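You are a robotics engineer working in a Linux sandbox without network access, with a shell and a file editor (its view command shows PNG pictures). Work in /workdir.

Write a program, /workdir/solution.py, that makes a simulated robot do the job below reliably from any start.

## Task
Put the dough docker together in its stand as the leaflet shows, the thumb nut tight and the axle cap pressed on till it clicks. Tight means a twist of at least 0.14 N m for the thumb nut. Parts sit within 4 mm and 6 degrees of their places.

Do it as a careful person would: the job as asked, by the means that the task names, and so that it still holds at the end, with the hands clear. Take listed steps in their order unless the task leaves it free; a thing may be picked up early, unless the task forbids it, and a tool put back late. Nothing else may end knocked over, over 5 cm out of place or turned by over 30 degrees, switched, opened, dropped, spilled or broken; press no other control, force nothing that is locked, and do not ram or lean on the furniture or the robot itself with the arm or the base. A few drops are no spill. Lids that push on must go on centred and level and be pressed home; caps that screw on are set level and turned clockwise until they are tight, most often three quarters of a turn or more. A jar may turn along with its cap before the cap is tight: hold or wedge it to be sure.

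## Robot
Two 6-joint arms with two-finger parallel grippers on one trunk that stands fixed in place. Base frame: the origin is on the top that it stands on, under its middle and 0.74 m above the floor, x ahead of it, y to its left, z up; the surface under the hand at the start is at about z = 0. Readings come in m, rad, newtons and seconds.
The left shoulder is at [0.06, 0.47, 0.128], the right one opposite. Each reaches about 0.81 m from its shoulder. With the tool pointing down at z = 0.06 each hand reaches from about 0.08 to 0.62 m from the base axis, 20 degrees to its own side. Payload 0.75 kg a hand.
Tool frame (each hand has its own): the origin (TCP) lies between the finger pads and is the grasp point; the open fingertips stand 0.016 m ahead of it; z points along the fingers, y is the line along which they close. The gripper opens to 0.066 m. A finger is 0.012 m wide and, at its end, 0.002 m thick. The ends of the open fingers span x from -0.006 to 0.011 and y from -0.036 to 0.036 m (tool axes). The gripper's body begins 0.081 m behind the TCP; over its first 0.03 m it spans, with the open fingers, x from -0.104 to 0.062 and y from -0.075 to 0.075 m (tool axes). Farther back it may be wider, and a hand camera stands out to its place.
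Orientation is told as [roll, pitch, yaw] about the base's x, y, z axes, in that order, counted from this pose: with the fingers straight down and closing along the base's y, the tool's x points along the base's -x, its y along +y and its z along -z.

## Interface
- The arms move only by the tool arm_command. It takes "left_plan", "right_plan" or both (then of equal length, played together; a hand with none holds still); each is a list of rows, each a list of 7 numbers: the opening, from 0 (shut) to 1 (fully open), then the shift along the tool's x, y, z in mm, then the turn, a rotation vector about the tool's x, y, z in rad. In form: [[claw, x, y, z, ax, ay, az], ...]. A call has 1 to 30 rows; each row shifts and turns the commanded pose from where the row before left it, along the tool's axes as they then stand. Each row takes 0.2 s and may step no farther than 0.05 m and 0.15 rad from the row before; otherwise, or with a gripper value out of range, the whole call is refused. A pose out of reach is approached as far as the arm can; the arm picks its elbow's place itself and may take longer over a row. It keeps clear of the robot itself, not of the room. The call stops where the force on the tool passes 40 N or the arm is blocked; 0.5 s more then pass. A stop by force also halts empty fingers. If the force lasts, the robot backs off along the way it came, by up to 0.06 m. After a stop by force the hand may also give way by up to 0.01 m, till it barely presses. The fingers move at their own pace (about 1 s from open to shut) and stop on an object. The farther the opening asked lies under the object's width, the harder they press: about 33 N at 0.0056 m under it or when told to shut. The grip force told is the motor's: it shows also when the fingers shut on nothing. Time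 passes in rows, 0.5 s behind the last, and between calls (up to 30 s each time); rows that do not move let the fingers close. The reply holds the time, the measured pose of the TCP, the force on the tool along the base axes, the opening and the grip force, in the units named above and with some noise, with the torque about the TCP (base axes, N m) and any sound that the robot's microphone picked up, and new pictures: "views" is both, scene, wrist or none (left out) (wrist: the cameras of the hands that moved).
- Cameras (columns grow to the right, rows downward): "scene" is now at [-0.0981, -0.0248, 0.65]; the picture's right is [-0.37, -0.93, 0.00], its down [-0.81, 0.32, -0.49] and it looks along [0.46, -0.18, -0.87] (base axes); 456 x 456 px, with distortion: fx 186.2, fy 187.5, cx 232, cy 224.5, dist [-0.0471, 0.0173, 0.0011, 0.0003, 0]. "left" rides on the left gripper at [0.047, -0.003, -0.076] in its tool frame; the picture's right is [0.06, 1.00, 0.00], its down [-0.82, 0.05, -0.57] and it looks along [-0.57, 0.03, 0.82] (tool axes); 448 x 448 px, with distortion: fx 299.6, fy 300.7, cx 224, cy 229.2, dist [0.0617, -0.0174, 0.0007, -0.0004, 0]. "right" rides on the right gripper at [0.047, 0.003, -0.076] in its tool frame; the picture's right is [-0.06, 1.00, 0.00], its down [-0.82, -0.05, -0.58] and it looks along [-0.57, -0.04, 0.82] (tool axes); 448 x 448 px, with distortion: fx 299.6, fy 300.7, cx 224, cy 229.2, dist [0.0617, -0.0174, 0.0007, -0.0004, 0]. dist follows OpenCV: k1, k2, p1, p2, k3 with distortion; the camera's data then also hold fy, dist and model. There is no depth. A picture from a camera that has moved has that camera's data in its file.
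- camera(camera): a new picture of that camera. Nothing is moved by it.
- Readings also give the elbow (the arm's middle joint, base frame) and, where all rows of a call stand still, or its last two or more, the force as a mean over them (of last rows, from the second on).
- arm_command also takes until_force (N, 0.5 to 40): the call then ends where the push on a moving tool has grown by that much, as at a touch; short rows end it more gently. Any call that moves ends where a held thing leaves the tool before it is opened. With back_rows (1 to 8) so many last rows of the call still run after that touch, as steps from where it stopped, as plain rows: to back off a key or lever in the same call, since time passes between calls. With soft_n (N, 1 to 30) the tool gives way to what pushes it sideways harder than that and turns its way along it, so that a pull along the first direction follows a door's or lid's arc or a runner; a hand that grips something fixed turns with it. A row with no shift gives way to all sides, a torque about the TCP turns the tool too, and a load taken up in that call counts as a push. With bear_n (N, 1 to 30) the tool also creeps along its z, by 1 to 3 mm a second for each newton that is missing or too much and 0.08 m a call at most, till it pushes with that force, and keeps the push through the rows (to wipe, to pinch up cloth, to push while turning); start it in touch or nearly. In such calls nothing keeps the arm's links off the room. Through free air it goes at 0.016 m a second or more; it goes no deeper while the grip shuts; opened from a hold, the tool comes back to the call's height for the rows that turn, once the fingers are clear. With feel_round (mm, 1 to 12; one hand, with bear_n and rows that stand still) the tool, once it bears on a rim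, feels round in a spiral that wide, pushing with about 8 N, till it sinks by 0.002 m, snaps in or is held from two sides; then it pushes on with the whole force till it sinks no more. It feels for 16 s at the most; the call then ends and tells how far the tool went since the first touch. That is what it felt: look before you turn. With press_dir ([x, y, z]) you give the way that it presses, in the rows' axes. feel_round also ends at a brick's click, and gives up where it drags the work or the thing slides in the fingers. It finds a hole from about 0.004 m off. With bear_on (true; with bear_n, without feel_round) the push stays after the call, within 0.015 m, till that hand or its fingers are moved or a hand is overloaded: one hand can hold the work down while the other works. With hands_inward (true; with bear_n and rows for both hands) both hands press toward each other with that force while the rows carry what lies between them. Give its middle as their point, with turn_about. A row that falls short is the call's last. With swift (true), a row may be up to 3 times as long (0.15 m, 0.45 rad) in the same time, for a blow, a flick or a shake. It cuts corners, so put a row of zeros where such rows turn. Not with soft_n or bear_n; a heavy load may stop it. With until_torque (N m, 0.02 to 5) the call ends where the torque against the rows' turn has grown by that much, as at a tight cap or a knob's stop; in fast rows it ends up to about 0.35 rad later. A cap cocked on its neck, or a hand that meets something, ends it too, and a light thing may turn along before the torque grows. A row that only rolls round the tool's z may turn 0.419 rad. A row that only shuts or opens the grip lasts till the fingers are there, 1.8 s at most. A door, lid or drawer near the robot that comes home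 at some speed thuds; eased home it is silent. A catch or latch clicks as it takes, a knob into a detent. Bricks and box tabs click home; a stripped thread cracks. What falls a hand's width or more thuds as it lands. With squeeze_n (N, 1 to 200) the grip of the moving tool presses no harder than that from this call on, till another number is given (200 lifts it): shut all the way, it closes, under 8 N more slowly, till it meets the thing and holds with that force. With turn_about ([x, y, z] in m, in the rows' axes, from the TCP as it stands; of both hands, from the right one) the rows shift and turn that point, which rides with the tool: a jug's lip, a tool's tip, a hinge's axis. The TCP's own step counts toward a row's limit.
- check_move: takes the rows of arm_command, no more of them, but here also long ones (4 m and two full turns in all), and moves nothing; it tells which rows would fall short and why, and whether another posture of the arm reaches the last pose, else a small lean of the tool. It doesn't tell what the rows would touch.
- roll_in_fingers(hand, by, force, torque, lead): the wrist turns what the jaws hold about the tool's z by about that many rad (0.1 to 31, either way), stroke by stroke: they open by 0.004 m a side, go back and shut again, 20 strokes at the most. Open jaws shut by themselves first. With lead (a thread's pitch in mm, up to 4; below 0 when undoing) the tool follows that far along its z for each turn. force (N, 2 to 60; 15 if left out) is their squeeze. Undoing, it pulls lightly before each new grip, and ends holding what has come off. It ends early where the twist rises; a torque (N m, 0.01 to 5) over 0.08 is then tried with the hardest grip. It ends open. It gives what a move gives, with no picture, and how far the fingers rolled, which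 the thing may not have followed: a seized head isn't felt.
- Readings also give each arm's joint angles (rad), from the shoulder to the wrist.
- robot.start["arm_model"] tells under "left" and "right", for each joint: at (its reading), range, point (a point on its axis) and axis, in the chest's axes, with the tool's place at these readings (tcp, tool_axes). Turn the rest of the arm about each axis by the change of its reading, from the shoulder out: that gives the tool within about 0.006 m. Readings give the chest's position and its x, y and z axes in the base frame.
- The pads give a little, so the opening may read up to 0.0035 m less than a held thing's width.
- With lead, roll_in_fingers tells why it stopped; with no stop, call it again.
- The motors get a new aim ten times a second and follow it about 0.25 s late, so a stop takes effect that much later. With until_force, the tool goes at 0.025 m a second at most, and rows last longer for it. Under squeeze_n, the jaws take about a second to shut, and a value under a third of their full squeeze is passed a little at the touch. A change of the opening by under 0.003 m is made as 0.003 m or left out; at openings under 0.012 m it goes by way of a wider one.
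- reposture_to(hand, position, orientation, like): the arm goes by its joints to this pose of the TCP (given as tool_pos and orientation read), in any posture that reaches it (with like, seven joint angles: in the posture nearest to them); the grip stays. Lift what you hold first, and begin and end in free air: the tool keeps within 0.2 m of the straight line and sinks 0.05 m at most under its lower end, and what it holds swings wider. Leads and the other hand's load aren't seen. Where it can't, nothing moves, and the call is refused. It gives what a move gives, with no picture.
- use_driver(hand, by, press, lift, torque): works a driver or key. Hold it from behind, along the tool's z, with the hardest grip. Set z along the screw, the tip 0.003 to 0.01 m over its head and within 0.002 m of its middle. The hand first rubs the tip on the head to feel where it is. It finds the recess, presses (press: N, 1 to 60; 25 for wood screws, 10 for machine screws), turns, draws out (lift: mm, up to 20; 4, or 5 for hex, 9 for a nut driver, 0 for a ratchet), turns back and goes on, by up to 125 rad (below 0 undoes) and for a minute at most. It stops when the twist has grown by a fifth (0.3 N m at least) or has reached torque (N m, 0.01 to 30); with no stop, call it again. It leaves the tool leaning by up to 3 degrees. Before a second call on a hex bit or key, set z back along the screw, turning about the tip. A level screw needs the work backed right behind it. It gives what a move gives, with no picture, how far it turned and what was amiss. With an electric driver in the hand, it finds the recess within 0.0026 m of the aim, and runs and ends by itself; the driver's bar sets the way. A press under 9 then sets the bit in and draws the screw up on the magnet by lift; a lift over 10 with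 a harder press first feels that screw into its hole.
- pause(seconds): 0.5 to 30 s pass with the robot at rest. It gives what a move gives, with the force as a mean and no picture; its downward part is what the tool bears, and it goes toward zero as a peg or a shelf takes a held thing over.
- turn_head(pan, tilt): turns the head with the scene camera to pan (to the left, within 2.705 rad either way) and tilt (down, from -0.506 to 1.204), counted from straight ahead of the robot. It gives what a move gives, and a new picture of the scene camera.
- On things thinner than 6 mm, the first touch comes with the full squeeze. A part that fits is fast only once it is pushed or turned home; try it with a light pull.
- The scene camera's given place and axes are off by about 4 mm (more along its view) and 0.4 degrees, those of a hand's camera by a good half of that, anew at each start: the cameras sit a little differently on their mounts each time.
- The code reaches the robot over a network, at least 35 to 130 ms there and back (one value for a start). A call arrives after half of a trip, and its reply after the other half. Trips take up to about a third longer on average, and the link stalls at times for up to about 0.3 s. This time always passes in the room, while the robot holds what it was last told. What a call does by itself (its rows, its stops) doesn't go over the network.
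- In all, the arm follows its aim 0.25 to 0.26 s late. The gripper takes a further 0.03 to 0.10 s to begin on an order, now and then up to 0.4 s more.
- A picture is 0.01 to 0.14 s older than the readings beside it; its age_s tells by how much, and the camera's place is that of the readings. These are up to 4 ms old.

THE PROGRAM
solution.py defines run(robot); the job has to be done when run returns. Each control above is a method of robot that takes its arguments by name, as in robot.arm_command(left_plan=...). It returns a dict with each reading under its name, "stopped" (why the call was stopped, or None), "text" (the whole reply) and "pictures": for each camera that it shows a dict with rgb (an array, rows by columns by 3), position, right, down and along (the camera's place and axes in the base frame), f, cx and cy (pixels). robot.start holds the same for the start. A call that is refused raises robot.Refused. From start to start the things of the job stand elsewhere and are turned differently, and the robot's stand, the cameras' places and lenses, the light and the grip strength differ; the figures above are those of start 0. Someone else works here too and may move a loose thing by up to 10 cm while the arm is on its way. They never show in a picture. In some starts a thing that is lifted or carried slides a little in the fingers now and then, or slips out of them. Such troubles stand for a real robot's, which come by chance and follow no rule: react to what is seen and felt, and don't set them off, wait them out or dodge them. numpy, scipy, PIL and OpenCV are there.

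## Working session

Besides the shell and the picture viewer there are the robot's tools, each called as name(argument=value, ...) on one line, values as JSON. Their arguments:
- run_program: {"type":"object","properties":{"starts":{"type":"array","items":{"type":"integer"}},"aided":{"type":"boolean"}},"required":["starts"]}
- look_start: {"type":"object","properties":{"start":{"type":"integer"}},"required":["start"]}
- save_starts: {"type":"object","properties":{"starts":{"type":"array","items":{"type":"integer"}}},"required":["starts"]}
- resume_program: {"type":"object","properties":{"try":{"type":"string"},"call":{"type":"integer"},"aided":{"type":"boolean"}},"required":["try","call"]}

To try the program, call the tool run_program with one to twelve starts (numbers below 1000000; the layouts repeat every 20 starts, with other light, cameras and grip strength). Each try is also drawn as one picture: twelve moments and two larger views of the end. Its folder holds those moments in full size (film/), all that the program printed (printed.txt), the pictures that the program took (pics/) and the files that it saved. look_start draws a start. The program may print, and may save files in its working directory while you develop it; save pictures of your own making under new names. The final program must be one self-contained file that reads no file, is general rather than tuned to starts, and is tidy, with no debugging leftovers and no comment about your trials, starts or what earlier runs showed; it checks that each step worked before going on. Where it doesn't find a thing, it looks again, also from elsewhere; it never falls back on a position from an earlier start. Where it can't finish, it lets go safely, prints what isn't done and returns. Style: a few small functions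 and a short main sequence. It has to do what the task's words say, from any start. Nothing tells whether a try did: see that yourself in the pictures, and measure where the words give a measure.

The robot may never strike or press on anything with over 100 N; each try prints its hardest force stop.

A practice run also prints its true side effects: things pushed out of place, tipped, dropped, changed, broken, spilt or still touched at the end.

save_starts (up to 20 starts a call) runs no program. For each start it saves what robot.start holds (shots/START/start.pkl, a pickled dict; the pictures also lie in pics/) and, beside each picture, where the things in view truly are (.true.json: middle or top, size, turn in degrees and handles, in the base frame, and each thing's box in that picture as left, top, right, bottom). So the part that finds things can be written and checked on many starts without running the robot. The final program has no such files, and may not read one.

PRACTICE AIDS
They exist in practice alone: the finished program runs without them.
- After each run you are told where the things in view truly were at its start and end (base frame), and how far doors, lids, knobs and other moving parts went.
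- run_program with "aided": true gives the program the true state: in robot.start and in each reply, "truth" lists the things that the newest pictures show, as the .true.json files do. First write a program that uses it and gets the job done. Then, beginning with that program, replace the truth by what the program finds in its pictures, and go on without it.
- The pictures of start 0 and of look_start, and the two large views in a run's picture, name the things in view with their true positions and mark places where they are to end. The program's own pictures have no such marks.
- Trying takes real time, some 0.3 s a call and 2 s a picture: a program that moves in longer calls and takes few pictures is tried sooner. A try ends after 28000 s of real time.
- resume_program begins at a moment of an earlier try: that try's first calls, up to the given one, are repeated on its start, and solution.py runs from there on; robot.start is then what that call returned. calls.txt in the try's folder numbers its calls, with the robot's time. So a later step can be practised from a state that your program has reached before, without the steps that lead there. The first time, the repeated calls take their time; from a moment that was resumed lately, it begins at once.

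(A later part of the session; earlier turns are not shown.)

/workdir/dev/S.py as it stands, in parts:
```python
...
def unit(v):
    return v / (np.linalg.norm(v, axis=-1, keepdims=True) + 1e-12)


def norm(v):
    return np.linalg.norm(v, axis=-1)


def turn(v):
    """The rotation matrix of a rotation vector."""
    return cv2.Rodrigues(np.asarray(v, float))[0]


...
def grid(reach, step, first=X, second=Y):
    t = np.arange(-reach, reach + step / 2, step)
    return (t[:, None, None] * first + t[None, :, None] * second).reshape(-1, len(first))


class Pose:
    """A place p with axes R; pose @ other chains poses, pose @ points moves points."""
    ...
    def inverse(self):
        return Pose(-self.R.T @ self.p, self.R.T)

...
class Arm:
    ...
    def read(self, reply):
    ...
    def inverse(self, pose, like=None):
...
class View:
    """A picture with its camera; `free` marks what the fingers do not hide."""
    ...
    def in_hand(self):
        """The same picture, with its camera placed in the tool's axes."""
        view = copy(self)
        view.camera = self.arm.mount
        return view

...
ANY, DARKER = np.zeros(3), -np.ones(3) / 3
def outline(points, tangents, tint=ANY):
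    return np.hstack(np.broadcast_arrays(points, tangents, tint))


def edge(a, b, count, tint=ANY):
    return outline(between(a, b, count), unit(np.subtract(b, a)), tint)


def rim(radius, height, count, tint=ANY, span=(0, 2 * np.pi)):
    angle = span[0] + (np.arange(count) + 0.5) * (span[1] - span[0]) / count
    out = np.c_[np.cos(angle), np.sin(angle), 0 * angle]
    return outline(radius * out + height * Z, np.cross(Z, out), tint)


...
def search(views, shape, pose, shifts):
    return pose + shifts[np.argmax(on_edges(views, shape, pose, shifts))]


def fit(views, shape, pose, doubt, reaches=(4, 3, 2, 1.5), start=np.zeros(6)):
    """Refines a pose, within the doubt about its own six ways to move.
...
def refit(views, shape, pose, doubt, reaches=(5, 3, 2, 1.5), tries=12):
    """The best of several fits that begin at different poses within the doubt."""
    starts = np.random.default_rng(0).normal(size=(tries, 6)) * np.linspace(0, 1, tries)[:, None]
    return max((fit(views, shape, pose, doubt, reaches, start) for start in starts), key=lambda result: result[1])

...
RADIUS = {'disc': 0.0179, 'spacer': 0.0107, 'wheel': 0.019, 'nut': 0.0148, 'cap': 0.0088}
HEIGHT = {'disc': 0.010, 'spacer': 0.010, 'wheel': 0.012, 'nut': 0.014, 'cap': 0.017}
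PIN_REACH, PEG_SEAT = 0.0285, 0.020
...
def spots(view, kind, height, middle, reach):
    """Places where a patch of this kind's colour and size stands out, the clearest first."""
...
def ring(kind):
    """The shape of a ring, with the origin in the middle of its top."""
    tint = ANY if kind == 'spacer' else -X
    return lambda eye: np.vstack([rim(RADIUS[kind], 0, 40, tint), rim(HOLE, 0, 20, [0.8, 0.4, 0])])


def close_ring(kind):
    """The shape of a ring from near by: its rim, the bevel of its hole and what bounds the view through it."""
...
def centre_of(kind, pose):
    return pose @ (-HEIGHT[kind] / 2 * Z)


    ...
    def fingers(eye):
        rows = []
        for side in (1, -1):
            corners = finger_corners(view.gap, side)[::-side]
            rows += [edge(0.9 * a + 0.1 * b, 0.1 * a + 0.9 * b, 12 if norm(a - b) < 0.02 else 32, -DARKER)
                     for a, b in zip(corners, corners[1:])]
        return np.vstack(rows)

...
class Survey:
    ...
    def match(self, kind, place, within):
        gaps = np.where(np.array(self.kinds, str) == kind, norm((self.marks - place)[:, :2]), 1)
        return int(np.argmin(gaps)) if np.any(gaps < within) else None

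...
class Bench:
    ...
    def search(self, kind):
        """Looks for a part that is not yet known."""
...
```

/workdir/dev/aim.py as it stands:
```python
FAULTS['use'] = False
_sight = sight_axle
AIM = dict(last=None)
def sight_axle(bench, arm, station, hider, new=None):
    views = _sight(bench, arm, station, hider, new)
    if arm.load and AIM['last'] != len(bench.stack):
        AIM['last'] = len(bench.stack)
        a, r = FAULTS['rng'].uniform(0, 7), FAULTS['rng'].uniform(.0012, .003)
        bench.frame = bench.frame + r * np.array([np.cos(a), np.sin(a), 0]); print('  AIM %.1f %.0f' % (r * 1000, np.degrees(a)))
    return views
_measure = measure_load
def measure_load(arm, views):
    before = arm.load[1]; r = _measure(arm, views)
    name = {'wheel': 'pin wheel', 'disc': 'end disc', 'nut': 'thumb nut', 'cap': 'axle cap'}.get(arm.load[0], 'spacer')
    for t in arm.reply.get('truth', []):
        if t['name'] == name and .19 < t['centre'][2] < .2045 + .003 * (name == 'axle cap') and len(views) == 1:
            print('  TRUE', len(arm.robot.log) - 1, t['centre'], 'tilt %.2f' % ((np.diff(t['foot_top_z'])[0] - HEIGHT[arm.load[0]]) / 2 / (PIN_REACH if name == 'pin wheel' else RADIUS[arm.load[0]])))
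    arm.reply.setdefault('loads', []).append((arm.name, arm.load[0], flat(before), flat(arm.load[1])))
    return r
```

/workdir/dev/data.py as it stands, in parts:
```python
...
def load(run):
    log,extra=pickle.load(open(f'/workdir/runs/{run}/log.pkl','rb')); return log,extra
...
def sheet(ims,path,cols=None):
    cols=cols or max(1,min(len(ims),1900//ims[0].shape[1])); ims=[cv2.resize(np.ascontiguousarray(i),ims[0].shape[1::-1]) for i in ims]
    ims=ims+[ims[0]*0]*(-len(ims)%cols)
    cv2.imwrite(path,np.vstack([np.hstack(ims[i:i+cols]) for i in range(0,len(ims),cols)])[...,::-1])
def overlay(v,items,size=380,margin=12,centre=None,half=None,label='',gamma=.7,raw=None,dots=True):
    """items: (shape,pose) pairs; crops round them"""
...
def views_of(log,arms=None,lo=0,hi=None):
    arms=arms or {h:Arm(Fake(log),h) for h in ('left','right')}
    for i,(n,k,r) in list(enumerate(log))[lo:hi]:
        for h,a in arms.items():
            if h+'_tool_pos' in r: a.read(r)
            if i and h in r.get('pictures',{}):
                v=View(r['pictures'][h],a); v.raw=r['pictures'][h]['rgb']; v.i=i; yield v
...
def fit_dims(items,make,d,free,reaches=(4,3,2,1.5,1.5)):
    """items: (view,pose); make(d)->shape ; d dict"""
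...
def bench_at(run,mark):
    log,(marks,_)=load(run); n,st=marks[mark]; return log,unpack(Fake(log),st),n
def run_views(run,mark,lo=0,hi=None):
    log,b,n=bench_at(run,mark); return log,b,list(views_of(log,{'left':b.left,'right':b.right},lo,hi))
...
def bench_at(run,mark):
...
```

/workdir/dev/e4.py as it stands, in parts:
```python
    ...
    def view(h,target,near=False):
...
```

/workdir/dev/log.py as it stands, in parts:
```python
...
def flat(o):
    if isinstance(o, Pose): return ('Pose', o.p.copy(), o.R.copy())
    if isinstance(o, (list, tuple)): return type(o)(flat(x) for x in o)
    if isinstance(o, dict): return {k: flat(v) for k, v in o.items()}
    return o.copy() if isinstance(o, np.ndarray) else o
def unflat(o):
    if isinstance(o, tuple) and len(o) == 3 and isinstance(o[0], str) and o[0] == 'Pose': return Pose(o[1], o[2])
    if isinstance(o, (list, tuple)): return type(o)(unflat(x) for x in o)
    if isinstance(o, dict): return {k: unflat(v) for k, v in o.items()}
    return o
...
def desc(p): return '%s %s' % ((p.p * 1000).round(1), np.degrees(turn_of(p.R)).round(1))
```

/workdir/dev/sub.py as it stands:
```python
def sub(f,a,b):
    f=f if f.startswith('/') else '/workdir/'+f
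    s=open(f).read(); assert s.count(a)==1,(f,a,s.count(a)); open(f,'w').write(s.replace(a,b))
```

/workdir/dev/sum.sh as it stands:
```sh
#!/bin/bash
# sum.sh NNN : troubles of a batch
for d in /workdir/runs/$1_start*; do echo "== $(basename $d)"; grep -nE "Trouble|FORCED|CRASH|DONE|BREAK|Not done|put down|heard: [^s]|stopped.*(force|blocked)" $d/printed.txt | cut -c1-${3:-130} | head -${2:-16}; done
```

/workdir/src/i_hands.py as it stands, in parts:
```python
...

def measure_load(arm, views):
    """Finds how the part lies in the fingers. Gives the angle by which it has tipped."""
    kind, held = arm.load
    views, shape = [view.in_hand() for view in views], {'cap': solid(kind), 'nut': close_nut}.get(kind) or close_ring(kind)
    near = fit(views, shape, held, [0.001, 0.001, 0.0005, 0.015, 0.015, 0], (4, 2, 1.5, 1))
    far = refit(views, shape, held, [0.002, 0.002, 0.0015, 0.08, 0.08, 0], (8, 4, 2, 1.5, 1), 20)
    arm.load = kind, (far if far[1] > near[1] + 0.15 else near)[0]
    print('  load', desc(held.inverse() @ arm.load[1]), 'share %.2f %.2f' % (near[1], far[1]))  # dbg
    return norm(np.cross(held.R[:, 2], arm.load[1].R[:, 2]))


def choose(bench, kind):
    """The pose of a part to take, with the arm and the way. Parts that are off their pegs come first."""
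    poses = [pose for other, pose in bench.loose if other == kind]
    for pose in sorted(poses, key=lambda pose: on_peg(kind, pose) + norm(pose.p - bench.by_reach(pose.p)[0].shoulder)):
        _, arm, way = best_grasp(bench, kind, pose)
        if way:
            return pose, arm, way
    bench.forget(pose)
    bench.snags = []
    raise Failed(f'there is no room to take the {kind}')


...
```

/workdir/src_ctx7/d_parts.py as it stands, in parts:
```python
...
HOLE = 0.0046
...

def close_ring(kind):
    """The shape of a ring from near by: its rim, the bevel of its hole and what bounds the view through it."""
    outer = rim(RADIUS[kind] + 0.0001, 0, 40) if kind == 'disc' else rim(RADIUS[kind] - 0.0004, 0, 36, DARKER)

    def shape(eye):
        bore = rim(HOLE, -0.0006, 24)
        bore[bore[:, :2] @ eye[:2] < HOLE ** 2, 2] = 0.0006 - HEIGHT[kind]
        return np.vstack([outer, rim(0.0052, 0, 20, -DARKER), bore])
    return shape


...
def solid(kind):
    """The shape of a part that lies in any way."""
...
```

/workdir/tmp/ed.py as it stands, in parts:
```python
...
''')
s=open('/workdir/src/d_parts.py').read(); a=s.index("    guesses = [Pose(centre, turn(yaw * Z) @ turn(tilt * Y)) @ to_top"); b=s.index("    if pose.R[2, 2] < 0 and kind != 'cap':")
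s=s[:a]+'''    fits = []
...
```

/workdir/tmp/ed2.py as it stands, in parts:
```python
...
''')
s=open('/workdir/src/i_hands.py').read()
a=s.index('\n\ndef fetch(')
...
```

```bash
cd /workdir; dev/sum.sh 028 10 100; for s in 100 101 104 112 105; do echo == $s; python3 - <<E
import re
L=open('/workdir/runs/028_start$s/printed.txt').read().split('\n'); k='';aim=''
for i,l in enumerate(L):
    if l.startswith(' pick'): k=l.split()[1]
    if 'AIM' in l: aim=l.split()[1]
    if 'before' in l:
        t=L[i-1] if 'TRUE' in L[i-1] else ''; ld=L[i-2] if t else L[i-1]
        ins=float(l.split('inside')[1].split()[0]); tp=float(l.split('tipped')[1]); tt=float(t.split('tilt')[1]) if t else -1
        if ins<6 or tp>.04 or tt>.12: print(k,aim,t.split()[1] if t else '','true',tt,l[l.index('inside'):],ld.strip())
        aim=''
E
done; grep -c "stopped" runs/028*/printed.txt
```

```text
== 028_start100
30:  [148] heard: thud
110:  [355] stopped: stopped in row 8 (left hand): the force on the tool changed by as much as was a
178:  [529] stopped: stopped in row 7 (left hand): the force on the tool changed by as much as was a
196:Trouble: the nut is not where it was
270:ALL DONE
== 028_start101
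146:  [443] stopped: stopped in row 8 (left hand): the force on the tool changed by as much as was a
277:ALL DONE
== 028_start104
25:  [134] stopped: stopped in row 9 (right hand): the force on the tool changed by as much as was a
26:  [135] stopped: stopped in row 4 (right hand): the force on the tool changed by as much as was a
27:  [136] heard: thud
262:ALL DONE
== 028_start105
30:  [147] heard: thud
49:  [194] stopped: stopped in row 7 (left hand): the force on the tool changed by as much as was as
86:  [287] stopped: stopped in row 6 (left hand): the force on the tool changed by as much as was as
87:  [288] stopped: stopped in row 4 (left hand): the force on the tool changed by as much as was as
92:Trouble: the axle is not to be seen
97:Trouble: the axle is not to be seen
102:Trouble: the axle is not to be seen
107:Trouble: the axle is not to be seen
112:Trouble: the axle is not to be seen
117:Trouble: the axle is not to be seen
== 028_start112
1:Trouble: the left hand does not see the rings
2:Trouble: the left hand does not see the rings
60:  [325] stopped: stopped in row 9 (right hand): the force on the tool changed by as much as was a
61:  [326] stopped: stopped in row 4 (right hand): the force on the tool changed by as much as was a
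273:ALL DONE
== 100
disc 3.0 134 true 0.03 inside 0.3 tipped 0.00 load [ 0. -0. -0.] [-0.1 -0.2  0. ] share 0.94 0.94
wheel 2.1 181 true 0.04 inside -0.5 tipped 0.00 load [ 0.1 -0.1  0.1] [ 0.  -0.1 -0. ] share 0.45 0.49
spacer 2.6 228 true 0.05 inside 0.3 tipped 0.00 load [-0.  -0.  -0.1] [0.1 0.  0. ] share 1.00 1.00
spacer  240 true 0.05 inside 5.7 tipped 0.00 load [-0. -0.  0.] [-0.  -0.1 -0. ] share 0.94 0.90
wheel 2.6 274 true 0.04 inside -0.1 tipped 0.00 load [-0.2 -0.4 -0. ] [ 0. -0. -0.] share 0.42 0.55
spacer 2.8 389 true 0.05 inside 0.5 tipped 0.00 load [ 0.  -0.  -0.1] [ 0.1 -0.1  0. ] share 0.97 0.97
wheel 1.3 436 true 0.07 inside 6.2 tipped 0.05 load [-0.1  0.  -0.6] [ 2.9 -0.5  0. ] share 0.30 0.45
spacer 2.5 470 true 0.09 inside 0.1 tipped 0.00 load [-0.  -0.  -0.1] [-0. -0. -0.] share 0.93 0.93
wheel 2.0 516 true 0.11 inside -0.7 tipped 0.00 load [ 0.1 -0.1  0.1] [-0. -0.  0.] share 0.44 0.47
nut 2.5 621 true 0.07 inside -0.3 tipped 0.00 load [-0.1  0.   0.1] [ 0.1 -0.1 -0. ] share 0.83 0.86
cap 1.8 861 true -0.0 inside 0.4 tipped 0.00 load [ 0.  -0.   0.1] [-0.1 -0.1 -0. ] share 1.00 1.00
== 101
disc 2.9 128 true 0.03 inside 0.9 tipped 0.00 load [ 0. -0.  0.] [-0.1 -0.1  0. ] share 0.85 0.85
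wheel 2.2 176 true 0.04 inside 1.1 tipped 0.00 load [-0.  0. -0.] [-0.1  0.   0. ] share 0.65 0.71
wheel  188 true 0.04 inside 10.4 tipped 0.07 load [-0.  -0.   0.5] [2.2 3.3 0. ] share 0.36 0.66
spacer 2.9 222 true -0.0 inside 0.2 tipped 0.00 load [ 0. -0. -0.] [ 0. -0. -0.] share 0.95 0.94
spacer 1.8 302 true -0.0 inside 0.8 tipped 0.00 load [ 0. -0. -0.] [-0. -0.  0.] share 0.96 0.99
wheel 1.6 348 true 0.04 inside 1.2 tipped 0.00 load [0. 0. 0.] [-0.1  0.2 -0. ] share 0.57 0.62
wheel 2.2 430 true 0.04 inside 1.0 tipped 0.00 load [ 0.  -0.  -0.1] [-0.   0.2 -0. ] share 0.62 0.64
spacer 2.3 477 true -0.0 inside 0.8 tipped 0.00 load [ 0.  -0.  -0.1] [-0.   0.1 -0. ] share 0.94 0.96
wheel 1.9 523 true 0.04 inside 1.1 tipped 0.00 load [-0.  -0.  -0.1] [ 0.1 -0.  -0. ] share 0.60 0.56
nut 2.9 603 true 0.07 inside 1.9 tipped 0.00 load [0.  0.  0.1] [ 0.  -0.1  0. ] share 0.97 0.98
cap 1.9 881 true -0.0 inside 1.3 tipped 0.00 load [-0.1 -0.1  0.1] [ 0.1  0.  -0. ] share 1.00 1.00
== 104
disc 2.4 133 true 0.2 inside 6.7 tipped 0.00 load [ 0.2 -0.2 -0. ] [0. 0. 0.] share 0.51 0.60
wheel 2.1 169 true 0.04 inside -0.5 tipped 0.00 load [-0. -0.  0.] [-0.1 -0.  -0. ] share 0.59 0.60
wheel 2.3 250 true 0.04 inside 4.2 tipped 0.00 load [-0.   0.  -0.2] [-0.1 -0.1 -0. ] share 0.59 0.65
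spacer 2.7 364 true 0.05 inside -0.5 tipped 0.00 load [-0. -0. -0.] [-0.1 -0.  -0. ] share 0.73 0.77
wheel 2.5 410 true -0.0 inside 0.6 tipped 0.00 load [0.1 0.  0.1] [-0.  -0.1 -0. ] share 0.57 0.65
spacer 2.1 456 true -0.0 inside 0.5 tipped 0.00 load [-0.   0.1 -0.1] [-0.3 -0.   0. ] share 0.75 0.76
wheel 2.9 502 true -0.0 inside 0.8 tipped 0.00 load [ 0.3 -0.1 -0.1] [ 0. -0.  0.] share 0.50 0.57
disc 2.2 549 true -0.0 inside 0.9 tipped 0.00 load [-0.  0. -0.] [ 0.1  0.  -0. ] share 0.86 0.86
nut 1.8 594 true 0.03 inside 0.1 tipped 0.01 load [-0.   0.1  0.2] [-0.6  0.1  0. ] share 0.85 0.86
cap 2.0 801 true 0.06 inside 0.0 tipped 0.00 load [ 0.  -0.1  0.1] [-0.  -0.1 -0. ] share 1.00 0.95
== 112
disc 1.4 243 true 0.06 inside 1.3 tipped 0.00 load [ 0. -0.  0.] [-0.2  0.  -0. ] share 0.82 0.85
wheel 2.7 359 true 0.19 inside -0.1 tipped 0.04 load [ 0.1 -0.2  1.1] [-2.   0.6 -0. ] share 0.30 0.49
wheel  376 true 0.25 inside 8.4 tipped 0.00 load [-0.2 -0.  -0. ] [-0.1  0.   0. ] share 0.39 0.47
spacer 1.4 410 true 0.05 inside 0.3 tipped 0.00 load [-0.  -0.  -0.1] [ 0.1  0.  -0. ] share 0.93 0.93
wheel 2.3 456 true 0.11 inside -1.0 tipped 0.00 load [-0.1 -0.1  0.2] [ 0.1 -0.1 -0. ] share 0.46 0.45
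spacer 2.3 503 true 0.09 inside 1.2 tipped 0.00 load [ 0.  -0.  -0.1] [ 0.2 -0.   0. ] share 0.99 0.99
wheel 2.2 551 true 0.09 inside -0.9 tipped 0.00 load [-0.   0.1  0. ] [ 0.1 -0.   0. ] share 0.40 0.44
spacer 2.3 597 true 0.09 inside 0.4 tipped 0.00 load [ 0.   0.  -0.1] [ 0.   0.1 -0. ] share 0.96 0.97
nut 1.9 712 true 0.03 inside 0.5 tipped 0.00 load [0.  0.  0.1] [ 0.2 -0.   0. ] share 0.92 0.92
cap 1.8 958 true 0.06 inside 0.4 tipped 0.00 load [-0.   0.   0.1] [0.  0.1 0. ] share 1.00 1.00
== 105
disc 1.5 133 true 0.06 inside 0.2 tipped 0.00 load [-0. -0. -0.] [-0.1 -0.1  0. ] share 0.86 0.86
wheel 2.2 181 true 0.04 inside 0.4 tipped 0.00 load [-0.   0.1 -0.1] [ 0.  -0.1 -0. ] share 0.55 0.60
wheel  193 true 0.04 inside 11.5 tipped 0.08 load [-0.2 -0.1  0.1] [ 3.9 -2.5 -0. ] share 0.41 0.57
spacer 2.2 228 true 0.05 inside 0.0 tipped 0.00 load [ 0.  0. -0.] [ 0.  -0.1  0. ] share 0.86 0.89
wheel 2.5 274 true 0.46 inside 1.5 tipped 0.07 load [ 0.6 -1.6  1.1] [-4.  -1.5 -0. ] share 0.24 0.46
wheel  286 true 0.51 inside 6.8 tipped 0.00 load [-0.  -0.   0.1] [0. 0. 0.] share 0.39 0.41
runs/028_start100/printed.txt:3
runs/028_start101/printed.txt:2
runs/028_start104/printed.txt:3
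runs/028_start105/printed.txt:3
runs/028_start112/printed.txt:3
```

```bash
cd /workdir && cat > dev/loads.py <<'E'
from data import *
NAME={'wheel': 'pin wheel', 'disc': 'end disc', 'nut': 'thumb nut', 'cap': 'axle cap','spacer':'spacer'}
def load_cases(runs):
    """(run, call, kind, views, before, after, true tilt)"""
    out=[]
    for run in runs:
        log,b,n=bench_at(run,'frame'); arms={'left':b.left,'right':b.right}
        V={v.i:v for v in views_of(log,arms,n)}
        for i,(nm,k,r) in enumerate(log):
            for hand,kind,before,after in r.get('loads',[]):
                v=V[i]; two=i-2 in V and norm(V[i-2].tool.p-v.tool.p)>.06 and norm(V[i-2].tool.p-v.tool.p)<.11 and v.tool.p[2]>.19
                c=v.tool@centre_of(kind,unflat(after))
                T=[t for t in r.get('truth',[]) if t['name']==NAME[kind] and norm(np.array(t['centre'])-c)<.014]
                ex=np.diff(T[0]['foot_top_z'])[0] if T else np.nan
                D=2*(PIN_REACH if kind=='wheel' else RADIUS[kind]); H=HEIGHT[kind]
                tilt=np.arcsin(min(ex/np.hypot(D,H),1))-np.arctan2(H,D)
                out.append((run,i,kind,[V[i-2],v] if two else [v],unflat(before),unflat(after),tilt))
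    return out
E
cat > tmp/a6.py <<'E'
import sys; sys.path.insert(0,'/workdir/dev')
from loads import *
C=load_cases(['028_start105','028_start112','028_start104','028_start101'])
pickle.dump([(r,i,k,[(v.picture,v.gap,flat(v.arm.mount),flat(v.tool),v.free) for v in V],flat(a),flat(b),t) for r,i,k,V,a,b,t in C+load_cases(['028_start100'])],open('/workdir/tmp/loads.pkl','wb'))
ims=[]
for run,i in (('105',268),('105',274),('105',286),('105',193),('112',353),('112',359),('112',376),('104',133)):
    c=[c for c in C if c[0].endswith(run) and c[1]==i][0]
    v=c[3][-1].in_hand()
    ims.append(overlay(v,[(close_ring(c[2]),c[5])],440,half=125,label='%s %d %.2f'%(run,i,c[6])))
sheet(ims,'/workdir/tmp/o.png',4)
E
python3 tmp/a6.py; head -8 runs/028_start112/printed.txt | cut -c1-150
```

```text
Trouble: the left hand does not see the rings
Trouble: the left hand does not see the rings
survey 0.12 13 15
mark survey 96 t=271
 locate wheel [281. 214.  24.] [279.8 214.6  32.1] [  0.    0.  -17.4] share 0.66 colour 1.00 3
 locate wheel [191. 124.  24.] [190.  124.3  32.8] [  0.    0.  -17.4] share 0.61 colour 1.00 3
 locate nut [ 366. -219.   26.] [ 365.6 -217.7   26.1] [0. 0. 0.] share 0.59 colour 1.00 3
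 locate cap [ 410. -325.   29.] [ 413.1 -324.7   29.1] [0. 0. 0.] share 0.97 colour 1.00 3Traceback (most recent call last):
  File "/workdir/tmp/a6.py", line 7, in <module>
    c=[c for c in C if c[0].endswith(run) and c[1]==i][0]
      ~~~~~~~~~~~~~~~~~~~~~~~~~~~~~~~~~~~~~~~~~~~~~~~~^^^
IndexError: list index out of range
```

View /workdir/tmp/o.png

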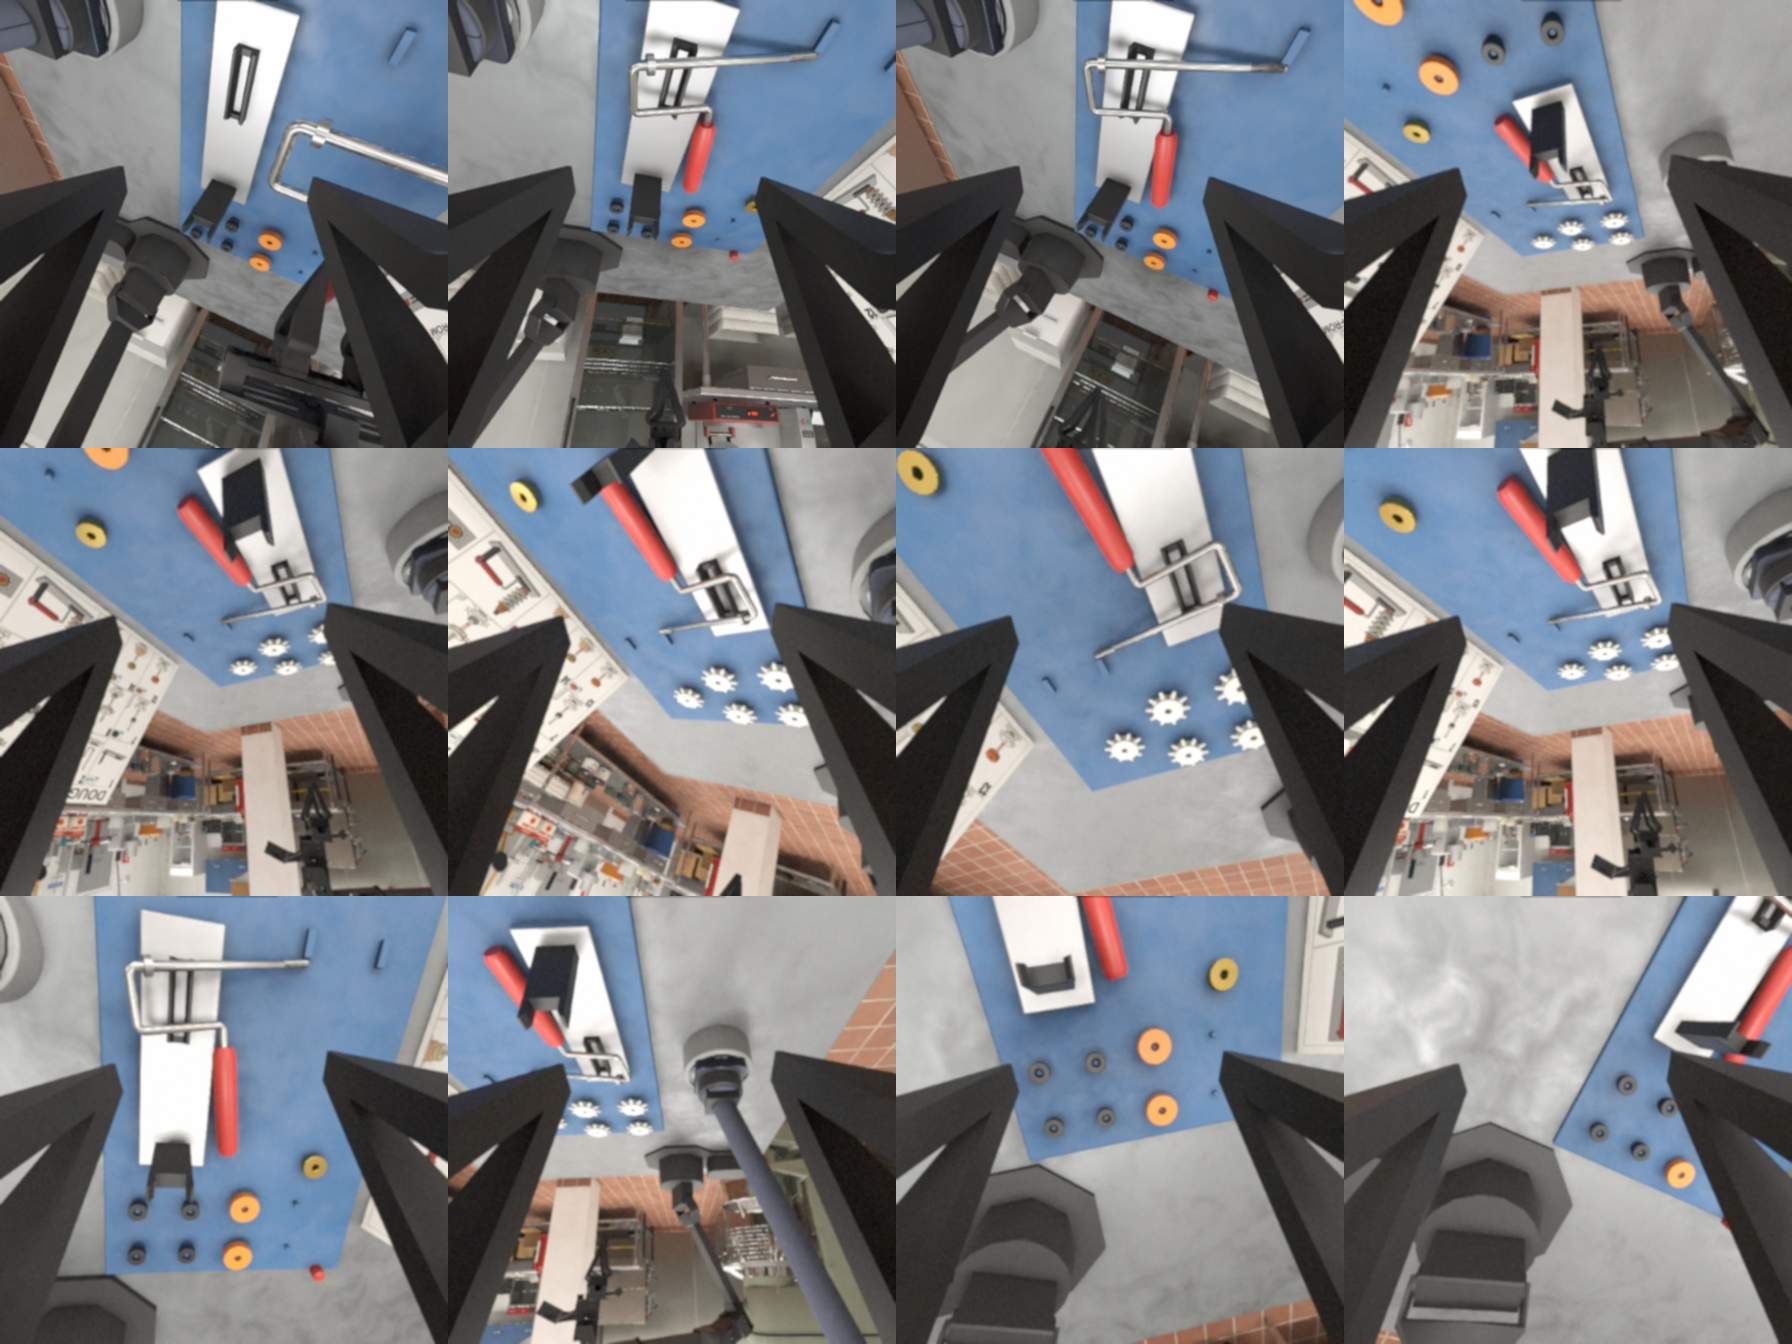

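```bash
cd /workdir && cat >> dev/loads.py <<'E'
def cached():
    class A: pass
    out=[]
    for r,i,k,VV,a,b,t in pickle.load(open('/workdir/tmp/loads.pkl','rb')):
        V=[]
        for pic,gap,mount,tool,free in VV:
            v=View(pic); v.arm=A(); v.arm.mount=unflat(mount); v.gap,v.tool,v.free,v.raw=gap,unflat(tool),free,pic['rgb']; v.camera=v.arm.mount; V.append(v)
        out.append((r,i,k,V,unflat(a),unflat(b),t))
    return out
E
cat > tmp/a6.py <<'E'
import sys; sys.path.insert(0,'/workdir/dev')
from loads import *
C=cached(); print(len(C))
ims=[]
for run,i in (('105',267),('105',274),('105',286),('105',193),('112',352),('112',359),('112',376),('104',133)):
    c=min([c for c in C if c[0].endswith(run)],key=lambda c:abs(c[1]-i))
    v=c[3][-1]
    ims.append(overlay(v,[(close_ring(c[2]),c[5])],440,half=115,label='%s %d %.2f'%(run,c[1],c[6]),gamma=1))
sheet(ims,'/workdir/tmp/o.png',4)
E
python3 tmp/a6.py
```

```text
250
```

View /workdir/tmp/o.png

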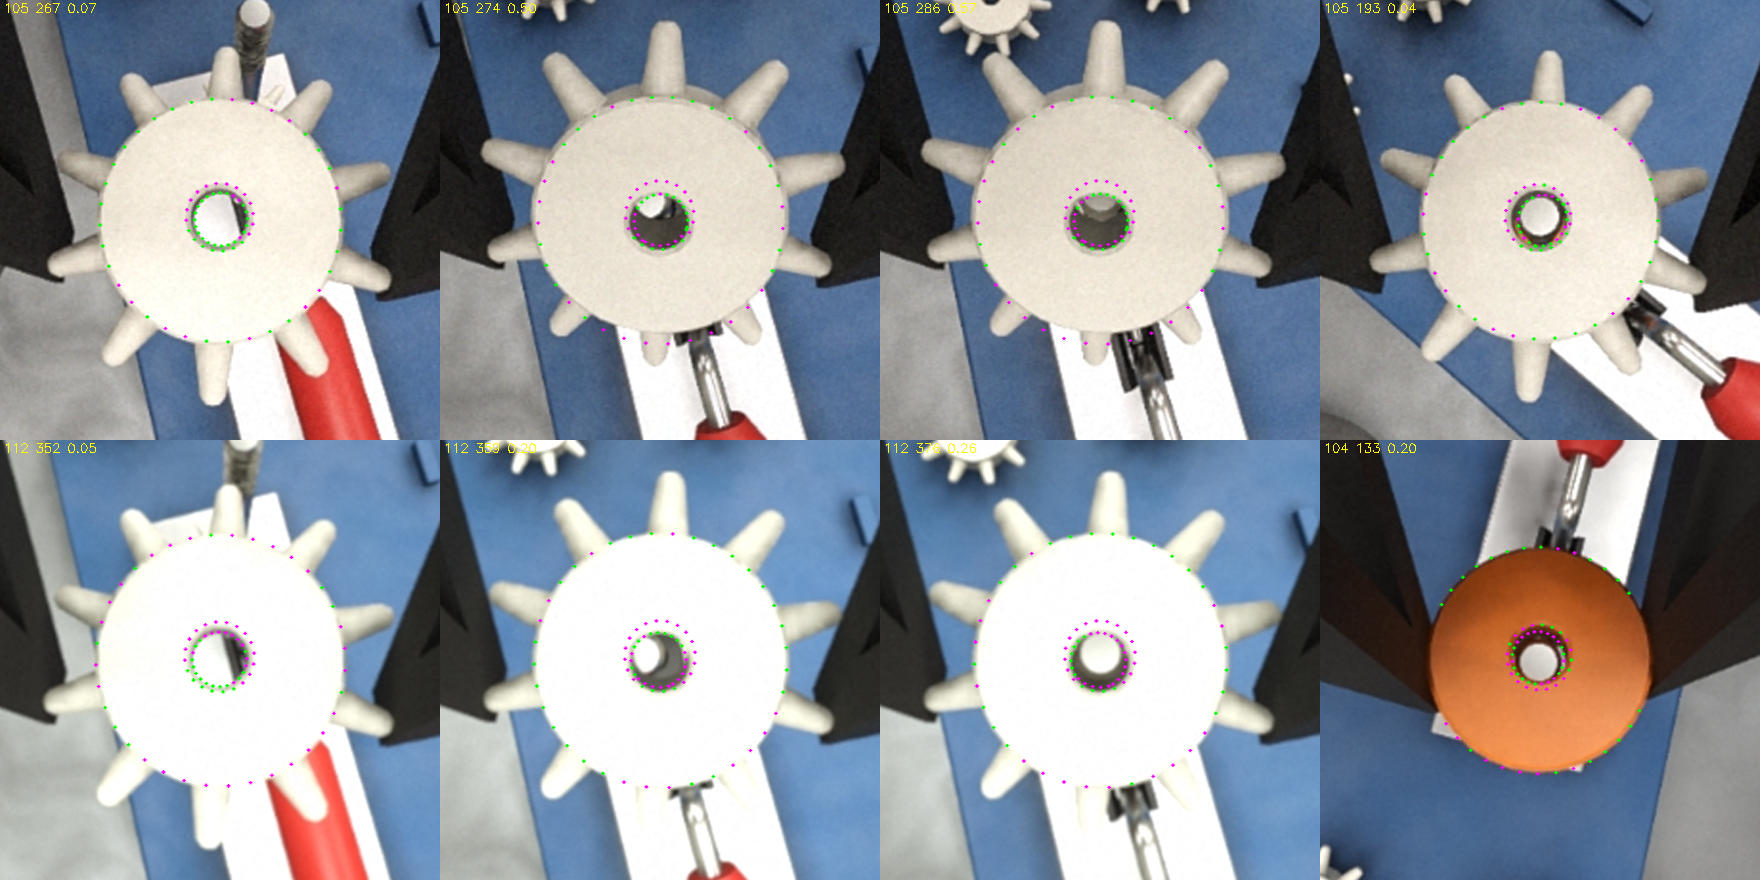

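```bash
cd /workdir && python3 - <<'E'
import re,glob,numpy as np
rows=[]
for f in sorted(glob.glob('/workdir/runs/02[5678]*/printed.txt')):
    k='';aim=False;tip=''
    for l in open(f):
        if l.startswith(' pick'): k=l.split()[1]
        if 'AIM' in l: aim=True
        if l.startswith('  tip'): tip=l.split()[-1]
        m=re.match(r'\s+before \[(.*?)\] inside (\S+)',l)
        if m:
            b=[float(x) for x in m[1].split()]
            if not aim: rows.append((np.hypot(*b[:2]),b[2],float(m[2]),k,tip,b))
            aim=False
e=np.array([r[0] for r in rows]); ins=np.array([r[2] for r in rows])
print(len(rows))
for lo,hi in ((0,.5),(.5,.8),(.8,1.1),(1.1,1.4),(1.4,1.8),(1.8,9)):
    s=(e>=lo)&(e<hi); print(lo,hi,s.sum(),(ins[s]<4.5).sum())
for r in rows:
    if r[2]<4.5: print(r[3],r[5],r[2],r[4])
print(np.percentile([r[1] for r in rows],[1,5,25,50,75,95,99]), np.percentile(ins,[5,25,50,75,95]))
E
```

```text
377
0 0.5 139 1
0.5 0.8 130 4
0.8 1.1 63 5
1.1 1.4 34 5
1.4 1.8 11 0
1.8 9 0 0
wheel [-0.6, 0.1, 3.6] 1.0 0.54
wheel [-0.9, 0.5, 0.2] 4.0 0.68
wheel [-0.3, 0.6, 2.8] 3.4 0.61
wheel [-0.8, -0.2, 2.2] 3.7 0.82
spacer [-0.6, 0.6, 2.4] -0.7 0.83
wheel [1.0, 0.9, 2.7] 0.8 0.88
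nut [-0.6, 0.6, 1.4] 1.6 0.92
wheel [-0.8, 0.2, 0.1] 4.3 0.78
nut [-0.3, -0.0, 2.3] 1.5 0.73
wheel [0.1, 1.1, 1.4] 0.7 0.56
wheel [0.2, 0.5, 2.3] 0.6 0.6
wheel [-0.3, 0.4, 0.9] 3.7 0.59
wheel [-0.9, -0.9, 3.0] 0.9 0.61
spacer [-1.3, 0.5, 1.6] 0.4 0.88
nut [-1.1, 0.7, 4.4] 1.6 0.72
[-0.8    0.08   1.2    1.9    2.5    3.4    4.248] [ 4.86  7.4   8.4   9.1  10.62]
```

```bash
cd /workdir && cat > tmp/a7.py <<'E'
import sys; sys.path.insert(0,'/workdir/dev')
from loads import *
C=cached()
def make(d):
    def shape(eye):
        rows=[]
        for a in np.arange(10)*np.pi/5:
            out=turn(a*Z)@X; mid=-0.006*Z; side=unit(np.cross(out,eye-mid-0.024*out))
            for s in (1,-1):
                ends=[mid+0.0215*out+s*d['r0']*side, mid+0.027*out+s*d['r1']*side][::s]
                rows.append(edge(*ends,2,DARKER))
            up=np.cross(side,out); end=mid+d['L']*out+d['r2']*up*np.sign((mid+d['L']*out-eye)@out)
            rows.append(edge(end+0.0006*side,end-0.0006*side,2,DARKER))
        return np.vstack(rows)
    return shape
d=dict(r0=.0028,r1=.002,L=.0285,r2=.0015)
W=[c for c in C if c[2]=='wheel' and c[6]<.06 and not c[0].endswith('112')]
for it in range(3):
    sh=make(d); full=lambda eye: np.vstack([close_ring('wheel')(eye),sh(eye)])
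    items=[]
    for c in W[::2]:
        p,s,n=refit(c[3],full,c[5],[.001,.001,.001,.02,.02,.05],(5,3,2,1.5),6); items+=[(v,p) for v in c[3]]
    d=fit_dims(items,make,d,['r0','r1','L'])
sheet([overlay(v,[(full,p)],440,half=115,gamma=1) for v,p in items[::4][:8]],'/workdir/tmp/o.png',4)
E
python3 tmp/a7.py
```

```text
{'r0': 2.88, 'r1': 2.08, 'L': 28.53} good 0.71
{'r0': 2.9, 'r1': 2.1, 'L': 28.58} good 0.7
{'r0': 2.91, 'r1': 2.11, 'L': 28.62} good 0.7
```

View /workdir/tmp/o.png

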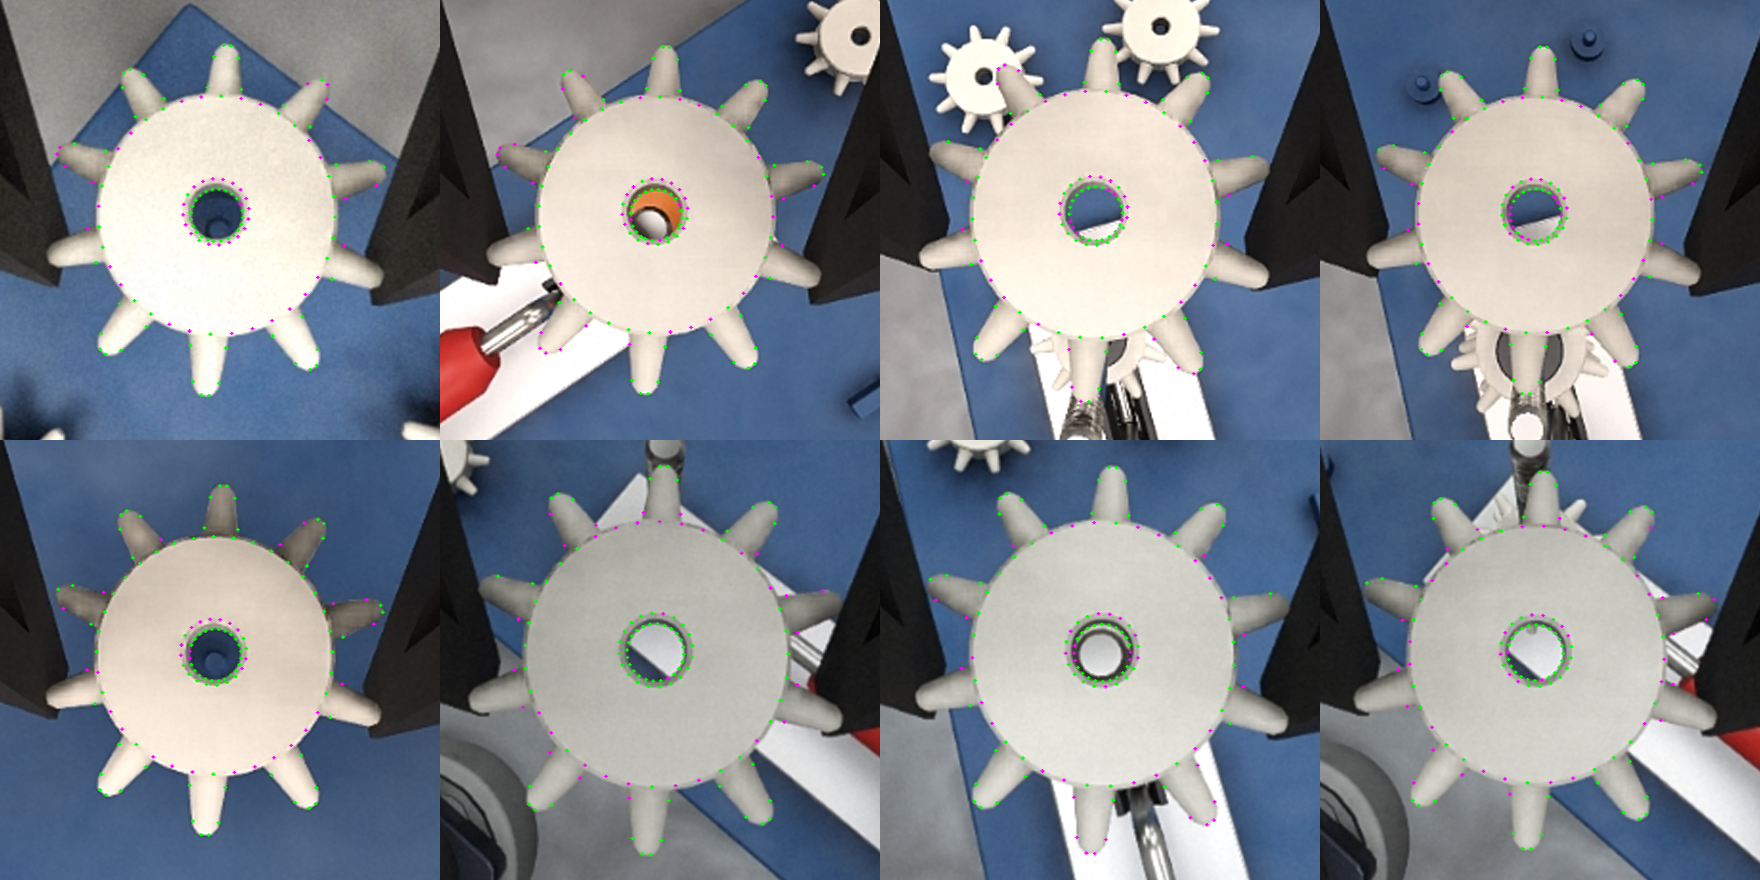

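```bash
cd /workdir && cat > tmp/ed3.py <<'E'
import sys; sys.path.insert(0,'/workdir/dev')
from sub import sub
sub('src/d_parts.py','''def close_ring(kind):
    """The shape of a ring from near by: its rim, the bevel of its hole and what bounds the view through it."""
    outer = rim(RADIUS[kind] + 0.0001, 0, 40) if kind == 'disc' else rim(RADIUS[kind] - 0.0004, 0, 36, DARKER)

    def shape(eye):
        bore = rim(HOLE, -0.0006, 24)
        bore[bore[:, :2] @ eye[:2] < HOLE ** 2, 2] = 0.0006 - HEIGHT[kind]
        return np.vstack([outer, rim(0.0052, 0, 20, -DARKER), bore])
    return shape
''','''def pins(eye):
    """The outline of a wheel's pins and of the rim between them; one pin lies along its x."""
    middle, out = -HEIGHT['wheel'] / 2 * Z, rim(1, 0, 10, span=(-0.1 * np.pi, 1.9 * np.pi))[:, :3]
    side = unit(np.cross(out, eye - middle))
    end = middle + PIN_REACH * out + 0.0015 * np.cross(side, out) * np.sign(PIN_REACH - out @ eye)[:, None]
    rows = [rim(RADIUS['wheel'], -0.0006, 10, DARKER)]
    for way in (1, -1):
        rows += [outline(middle + length * out + way * width * side, unit(way * out - 0.15 * side), DARKER)
                 for length, width in ((0.0215, 0.0029), (0.027, 0.0021))]
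        rows.append(outline(end + 0.0006 * way * side, -side, DARKER))
    return np.vstack(rows)


def close_ring(kind):
    """The shape of a ring from near by: its rim, the bevel of its hole and what bounds the view through it."""
    outer = rim(RADIUS[kind] + 0.0001, 0, 40) if kind == 'disc' else rim(RADIUS[kind] - 0.0004, 0, 36, DARKER)

    def shape(eye):
        bore = rim(HOLE, -0.0006, 24)
        bore[bore[:, :2] @ eye[:2] < HOLE ** 2, 2] = 0.0006 - HEIGHT[kind]
        return np.vstack([pins(eye) if kind == 'wheel' else outer, rim(0.0052, 0, 20, -DARKER), bore])
    return shape
''')
s=open('/workdir/src/i_hands.py').read()
a=s.index('def measure_load('); b=s.index('def choose(')
s=s[:a]+'''def measure_load(arm, views):
    """Finds how the part lies in the fingers. Gives the angle by which it has tipped."""
    kind, held = arm.load
    views, shape = [view.in_hand() for view in views], {'cap': solid(kind), 'nut': close_nut}.get(kind) or close_ring(kind)
    spin, centre = 0.05 * (kind == 'wheel'), centre_of(kind, held)
    near = fit(views, shape, held, [0.001, 0.001, 0.0005, 0.015, 0.015, spin], (4, 2, 1.5, 1))
    guesses = [Pose(centre, turn(angle * Y)) @ (held + -centre) for angle in np.linspace(-0.6, 0.6, 9)]
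    far = max((refit(views, shape, guess, [0.0015] * 3 + [0.06, 0.06, spin], (8, 4, 2, 1.5, 1), 6) for guess in guesses), key=lambda result: result[1])
    arm.load = kind, (far if far[1] > near[1] + 0.12 else near)[0]
    print('  load', desc(held.inverse() @ arm.load[1]), 'share %.2f %.2f' % (near[1], far[1]))  # dbg
    measure_load.last = near, far  # dbg
    return norm(np.cross(held.R[:, 2], arm.load[1].R[:, 2]))


'''+s[b:]
open('/workdir/src/i_hands.py','w').write(s)
E
python3 tmp/ed3.py; dev/mk.sh; cat > tmp/a8.py <<'E'
import sys,io,contextlib,time; sys.path.insert(0,'/workdir/dev')
from loads import *
S.desc=desc
from multiprocessing import Pool
C=cached()
def f(k):
    run,i,kind,V,a,b,t=C[k]; arm=V[0].arm; arm.load=kind,a
    with contextlib.redirect_stdout(io.StringIO()): tp=measure_load(arm,V)
    n,fr=measure_load.last; tl=lambda p:np.arccos(min((V[-1].tool@p).R[2,2],1))
    return run,i,kind,len(V),t,tl(a),tl(n[0]),n[1],tl(fr[0]),fr[1],tp,norm(centre_of(kind,fr[0])-centre_of(kind,a))*1000
t=time.time()
with Pool(4) as p: R=p.map(f,range(len(C)))
print(time.time()-t)
for r in R:
    if r[10]>.04 or r[4]>.12 or r[9]-r[7]>.1: print('%s %d %s n%d true %.2f was %.2f near %.2f (%.2f) far %.2f (%.2f) tipped %.2f d %.1f'%r)
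for k in RADIUS: print(k,np.percentile([r[7] for r in R if r[2]==k],[0,10,50,90]))
E
nproc; OMP_NUM_THREADS=1 python3 tmp/a8.py
```

```text
1835 solution.py
2
60.43633484840393
028_start105 274 wheel n1 true 0.50 was 0.05 near 0.05 (0.25) far 0.43 (0.49) tipped 0.42 d 2.0
028_start105 279 wheel n2 true 0.57 was 0.05 near 0.04 (0.26) far 0.55 (0.60) tipped 0.50 d 3.3
028_start105 286 wheel n1 true 0.57 was 0.06 near 0.06 (0.29) far 0.51 (0.57) tipped 0.49 d 2.5
028_start112 359 wheel n1 true 0.20 was 0.03 near 0.03 (0.29) far 0.17 (0.52) tipped 0.19 d 0.7
028_start112 369 wheel n2 true 0.26 was 0.02 near 0.02 (0.29) far 0.24 (0.57) tipped 0.24 d 0.4
028_start112 376 wheel n1 true 0.26 was 0.03 near 0.02 (0.30) far 0.18 (0.46) tipped 0.19 d 0.4
028_start104 133 disc n1 true 0.20 was 0.02 near 0.02 (0.51) far 0.18 (0.70) tipped 0.16 d 0.4
028_start101 360 wheel n1 true 0.04 was 0.01 near 0.01 (0.51) far 0.02 (0.62) tipped 0.00 d 1.0
028_start100 320 spacer n1 true 0.05 was 0.05 near 0.05 (0.22) far 0.16 (0.35) tipped 0.13 d 1.2
028_start100 608 nut n1 true 0.03 was 0.01 near 0.01 (0.72) far 0.02 (0.89) tipped 0.01 d 1.1
disc [0.5139 0.7528 0.875  0.9444]
spacer [0.2206 0.7313 0.9104 0.9793]
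wheel [0.2451 0.4727 0.6015 0.7374]
nut [0.7164 0.8012 0.9231 0.9784]
cap [0.7273 0.7477 1.     1.    ]
```

```bash
cd /workdir && cat > tmp/a9.py <<'E'
import sys; sys.path.insert(0,'/workdir/dev')
from loads import *
log,b,V=run_views('028_start112','survey',0,40)
ims=[]
for v in V[:10]:
    out=[]; items=[]
    for kind in ('wheel',):
        top=PEG_SEAT+HEIGHT[kind]
        for spot in spots(v,kind,top,b.board.p,.34)[:8]:
            pose = search([v], ring(kind), Pose(spot), grid(0.009, 0.0008))
            pose, share, count = fit([v], ring(kind), pose, [0.005] * 3 + [0] * 3, (3, 2, 1.5)); out.append('%.2f/%d'%(share,count)); items.append((ring(kind),pose))
    print(v.i,v.arm.name,out)
    ims.append(overlay(v,items,440,centre=np.array([224,180.]),half=180,gamma=1,label=v.i))
c=[c for c in cached() if c[0].endswith('100') and c[1]==320][0]
ims=ims[:7]+[overlay(c[3][0],[(close_ring('spacer'),c[4])],440,half=80)]
sheet(ims,'/workdir/tmp/o.png',4)
E
python3 tmp/a9.py
```

```text
5 left ['0.60/36', '0.62/31', '0.65/39', '0.46/25', '0.60/36', '0.13/4', '0.00/0', '0.21/5']
7 left ['0.47/28', '0.40/24', '0.59/27', '0.48/29', '0.10/4', '0.31/5', '0.30/18', '0.44/18']
9 left ['0.60/36', '0.62/31', '0.58/29', '0.48/29', '0.09/4', '0.12/4']
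12 left ['0.62/37', '0.50/30', '0.58/31', '0.48/29', '0.60/36', '0.17/10', '0.20/12', '0.00/0']
14 left ['0.50/19', '0.40/24', '0.40/24', '0.38/23', '0.10/6', '0.46/11', '0.17/8', '0.10/6']
17 left ['0.70/42', '0.37/22', '0.53/18', '0.18/7', '0.14/4', '0.20/4', '0.30/13']
19 left ['0.57/34', '0.58/35', '0.70/42', '0.61/34', '0.26/6', '0.07/1', '0.12/4', '0.13/8']
21 left ['0.17/5', '0.23/8', '0.00/0', '0.27/7', '0.17/8', '0.10/6', '0.13/8', '0.15/3']
23 left ['0.40/10']
25 left ['0.70/42', '0.72/43', '0.62/37', '0.62/37', '0.63/38', '0.12/7', '0.12/6', '0.00/0']
```

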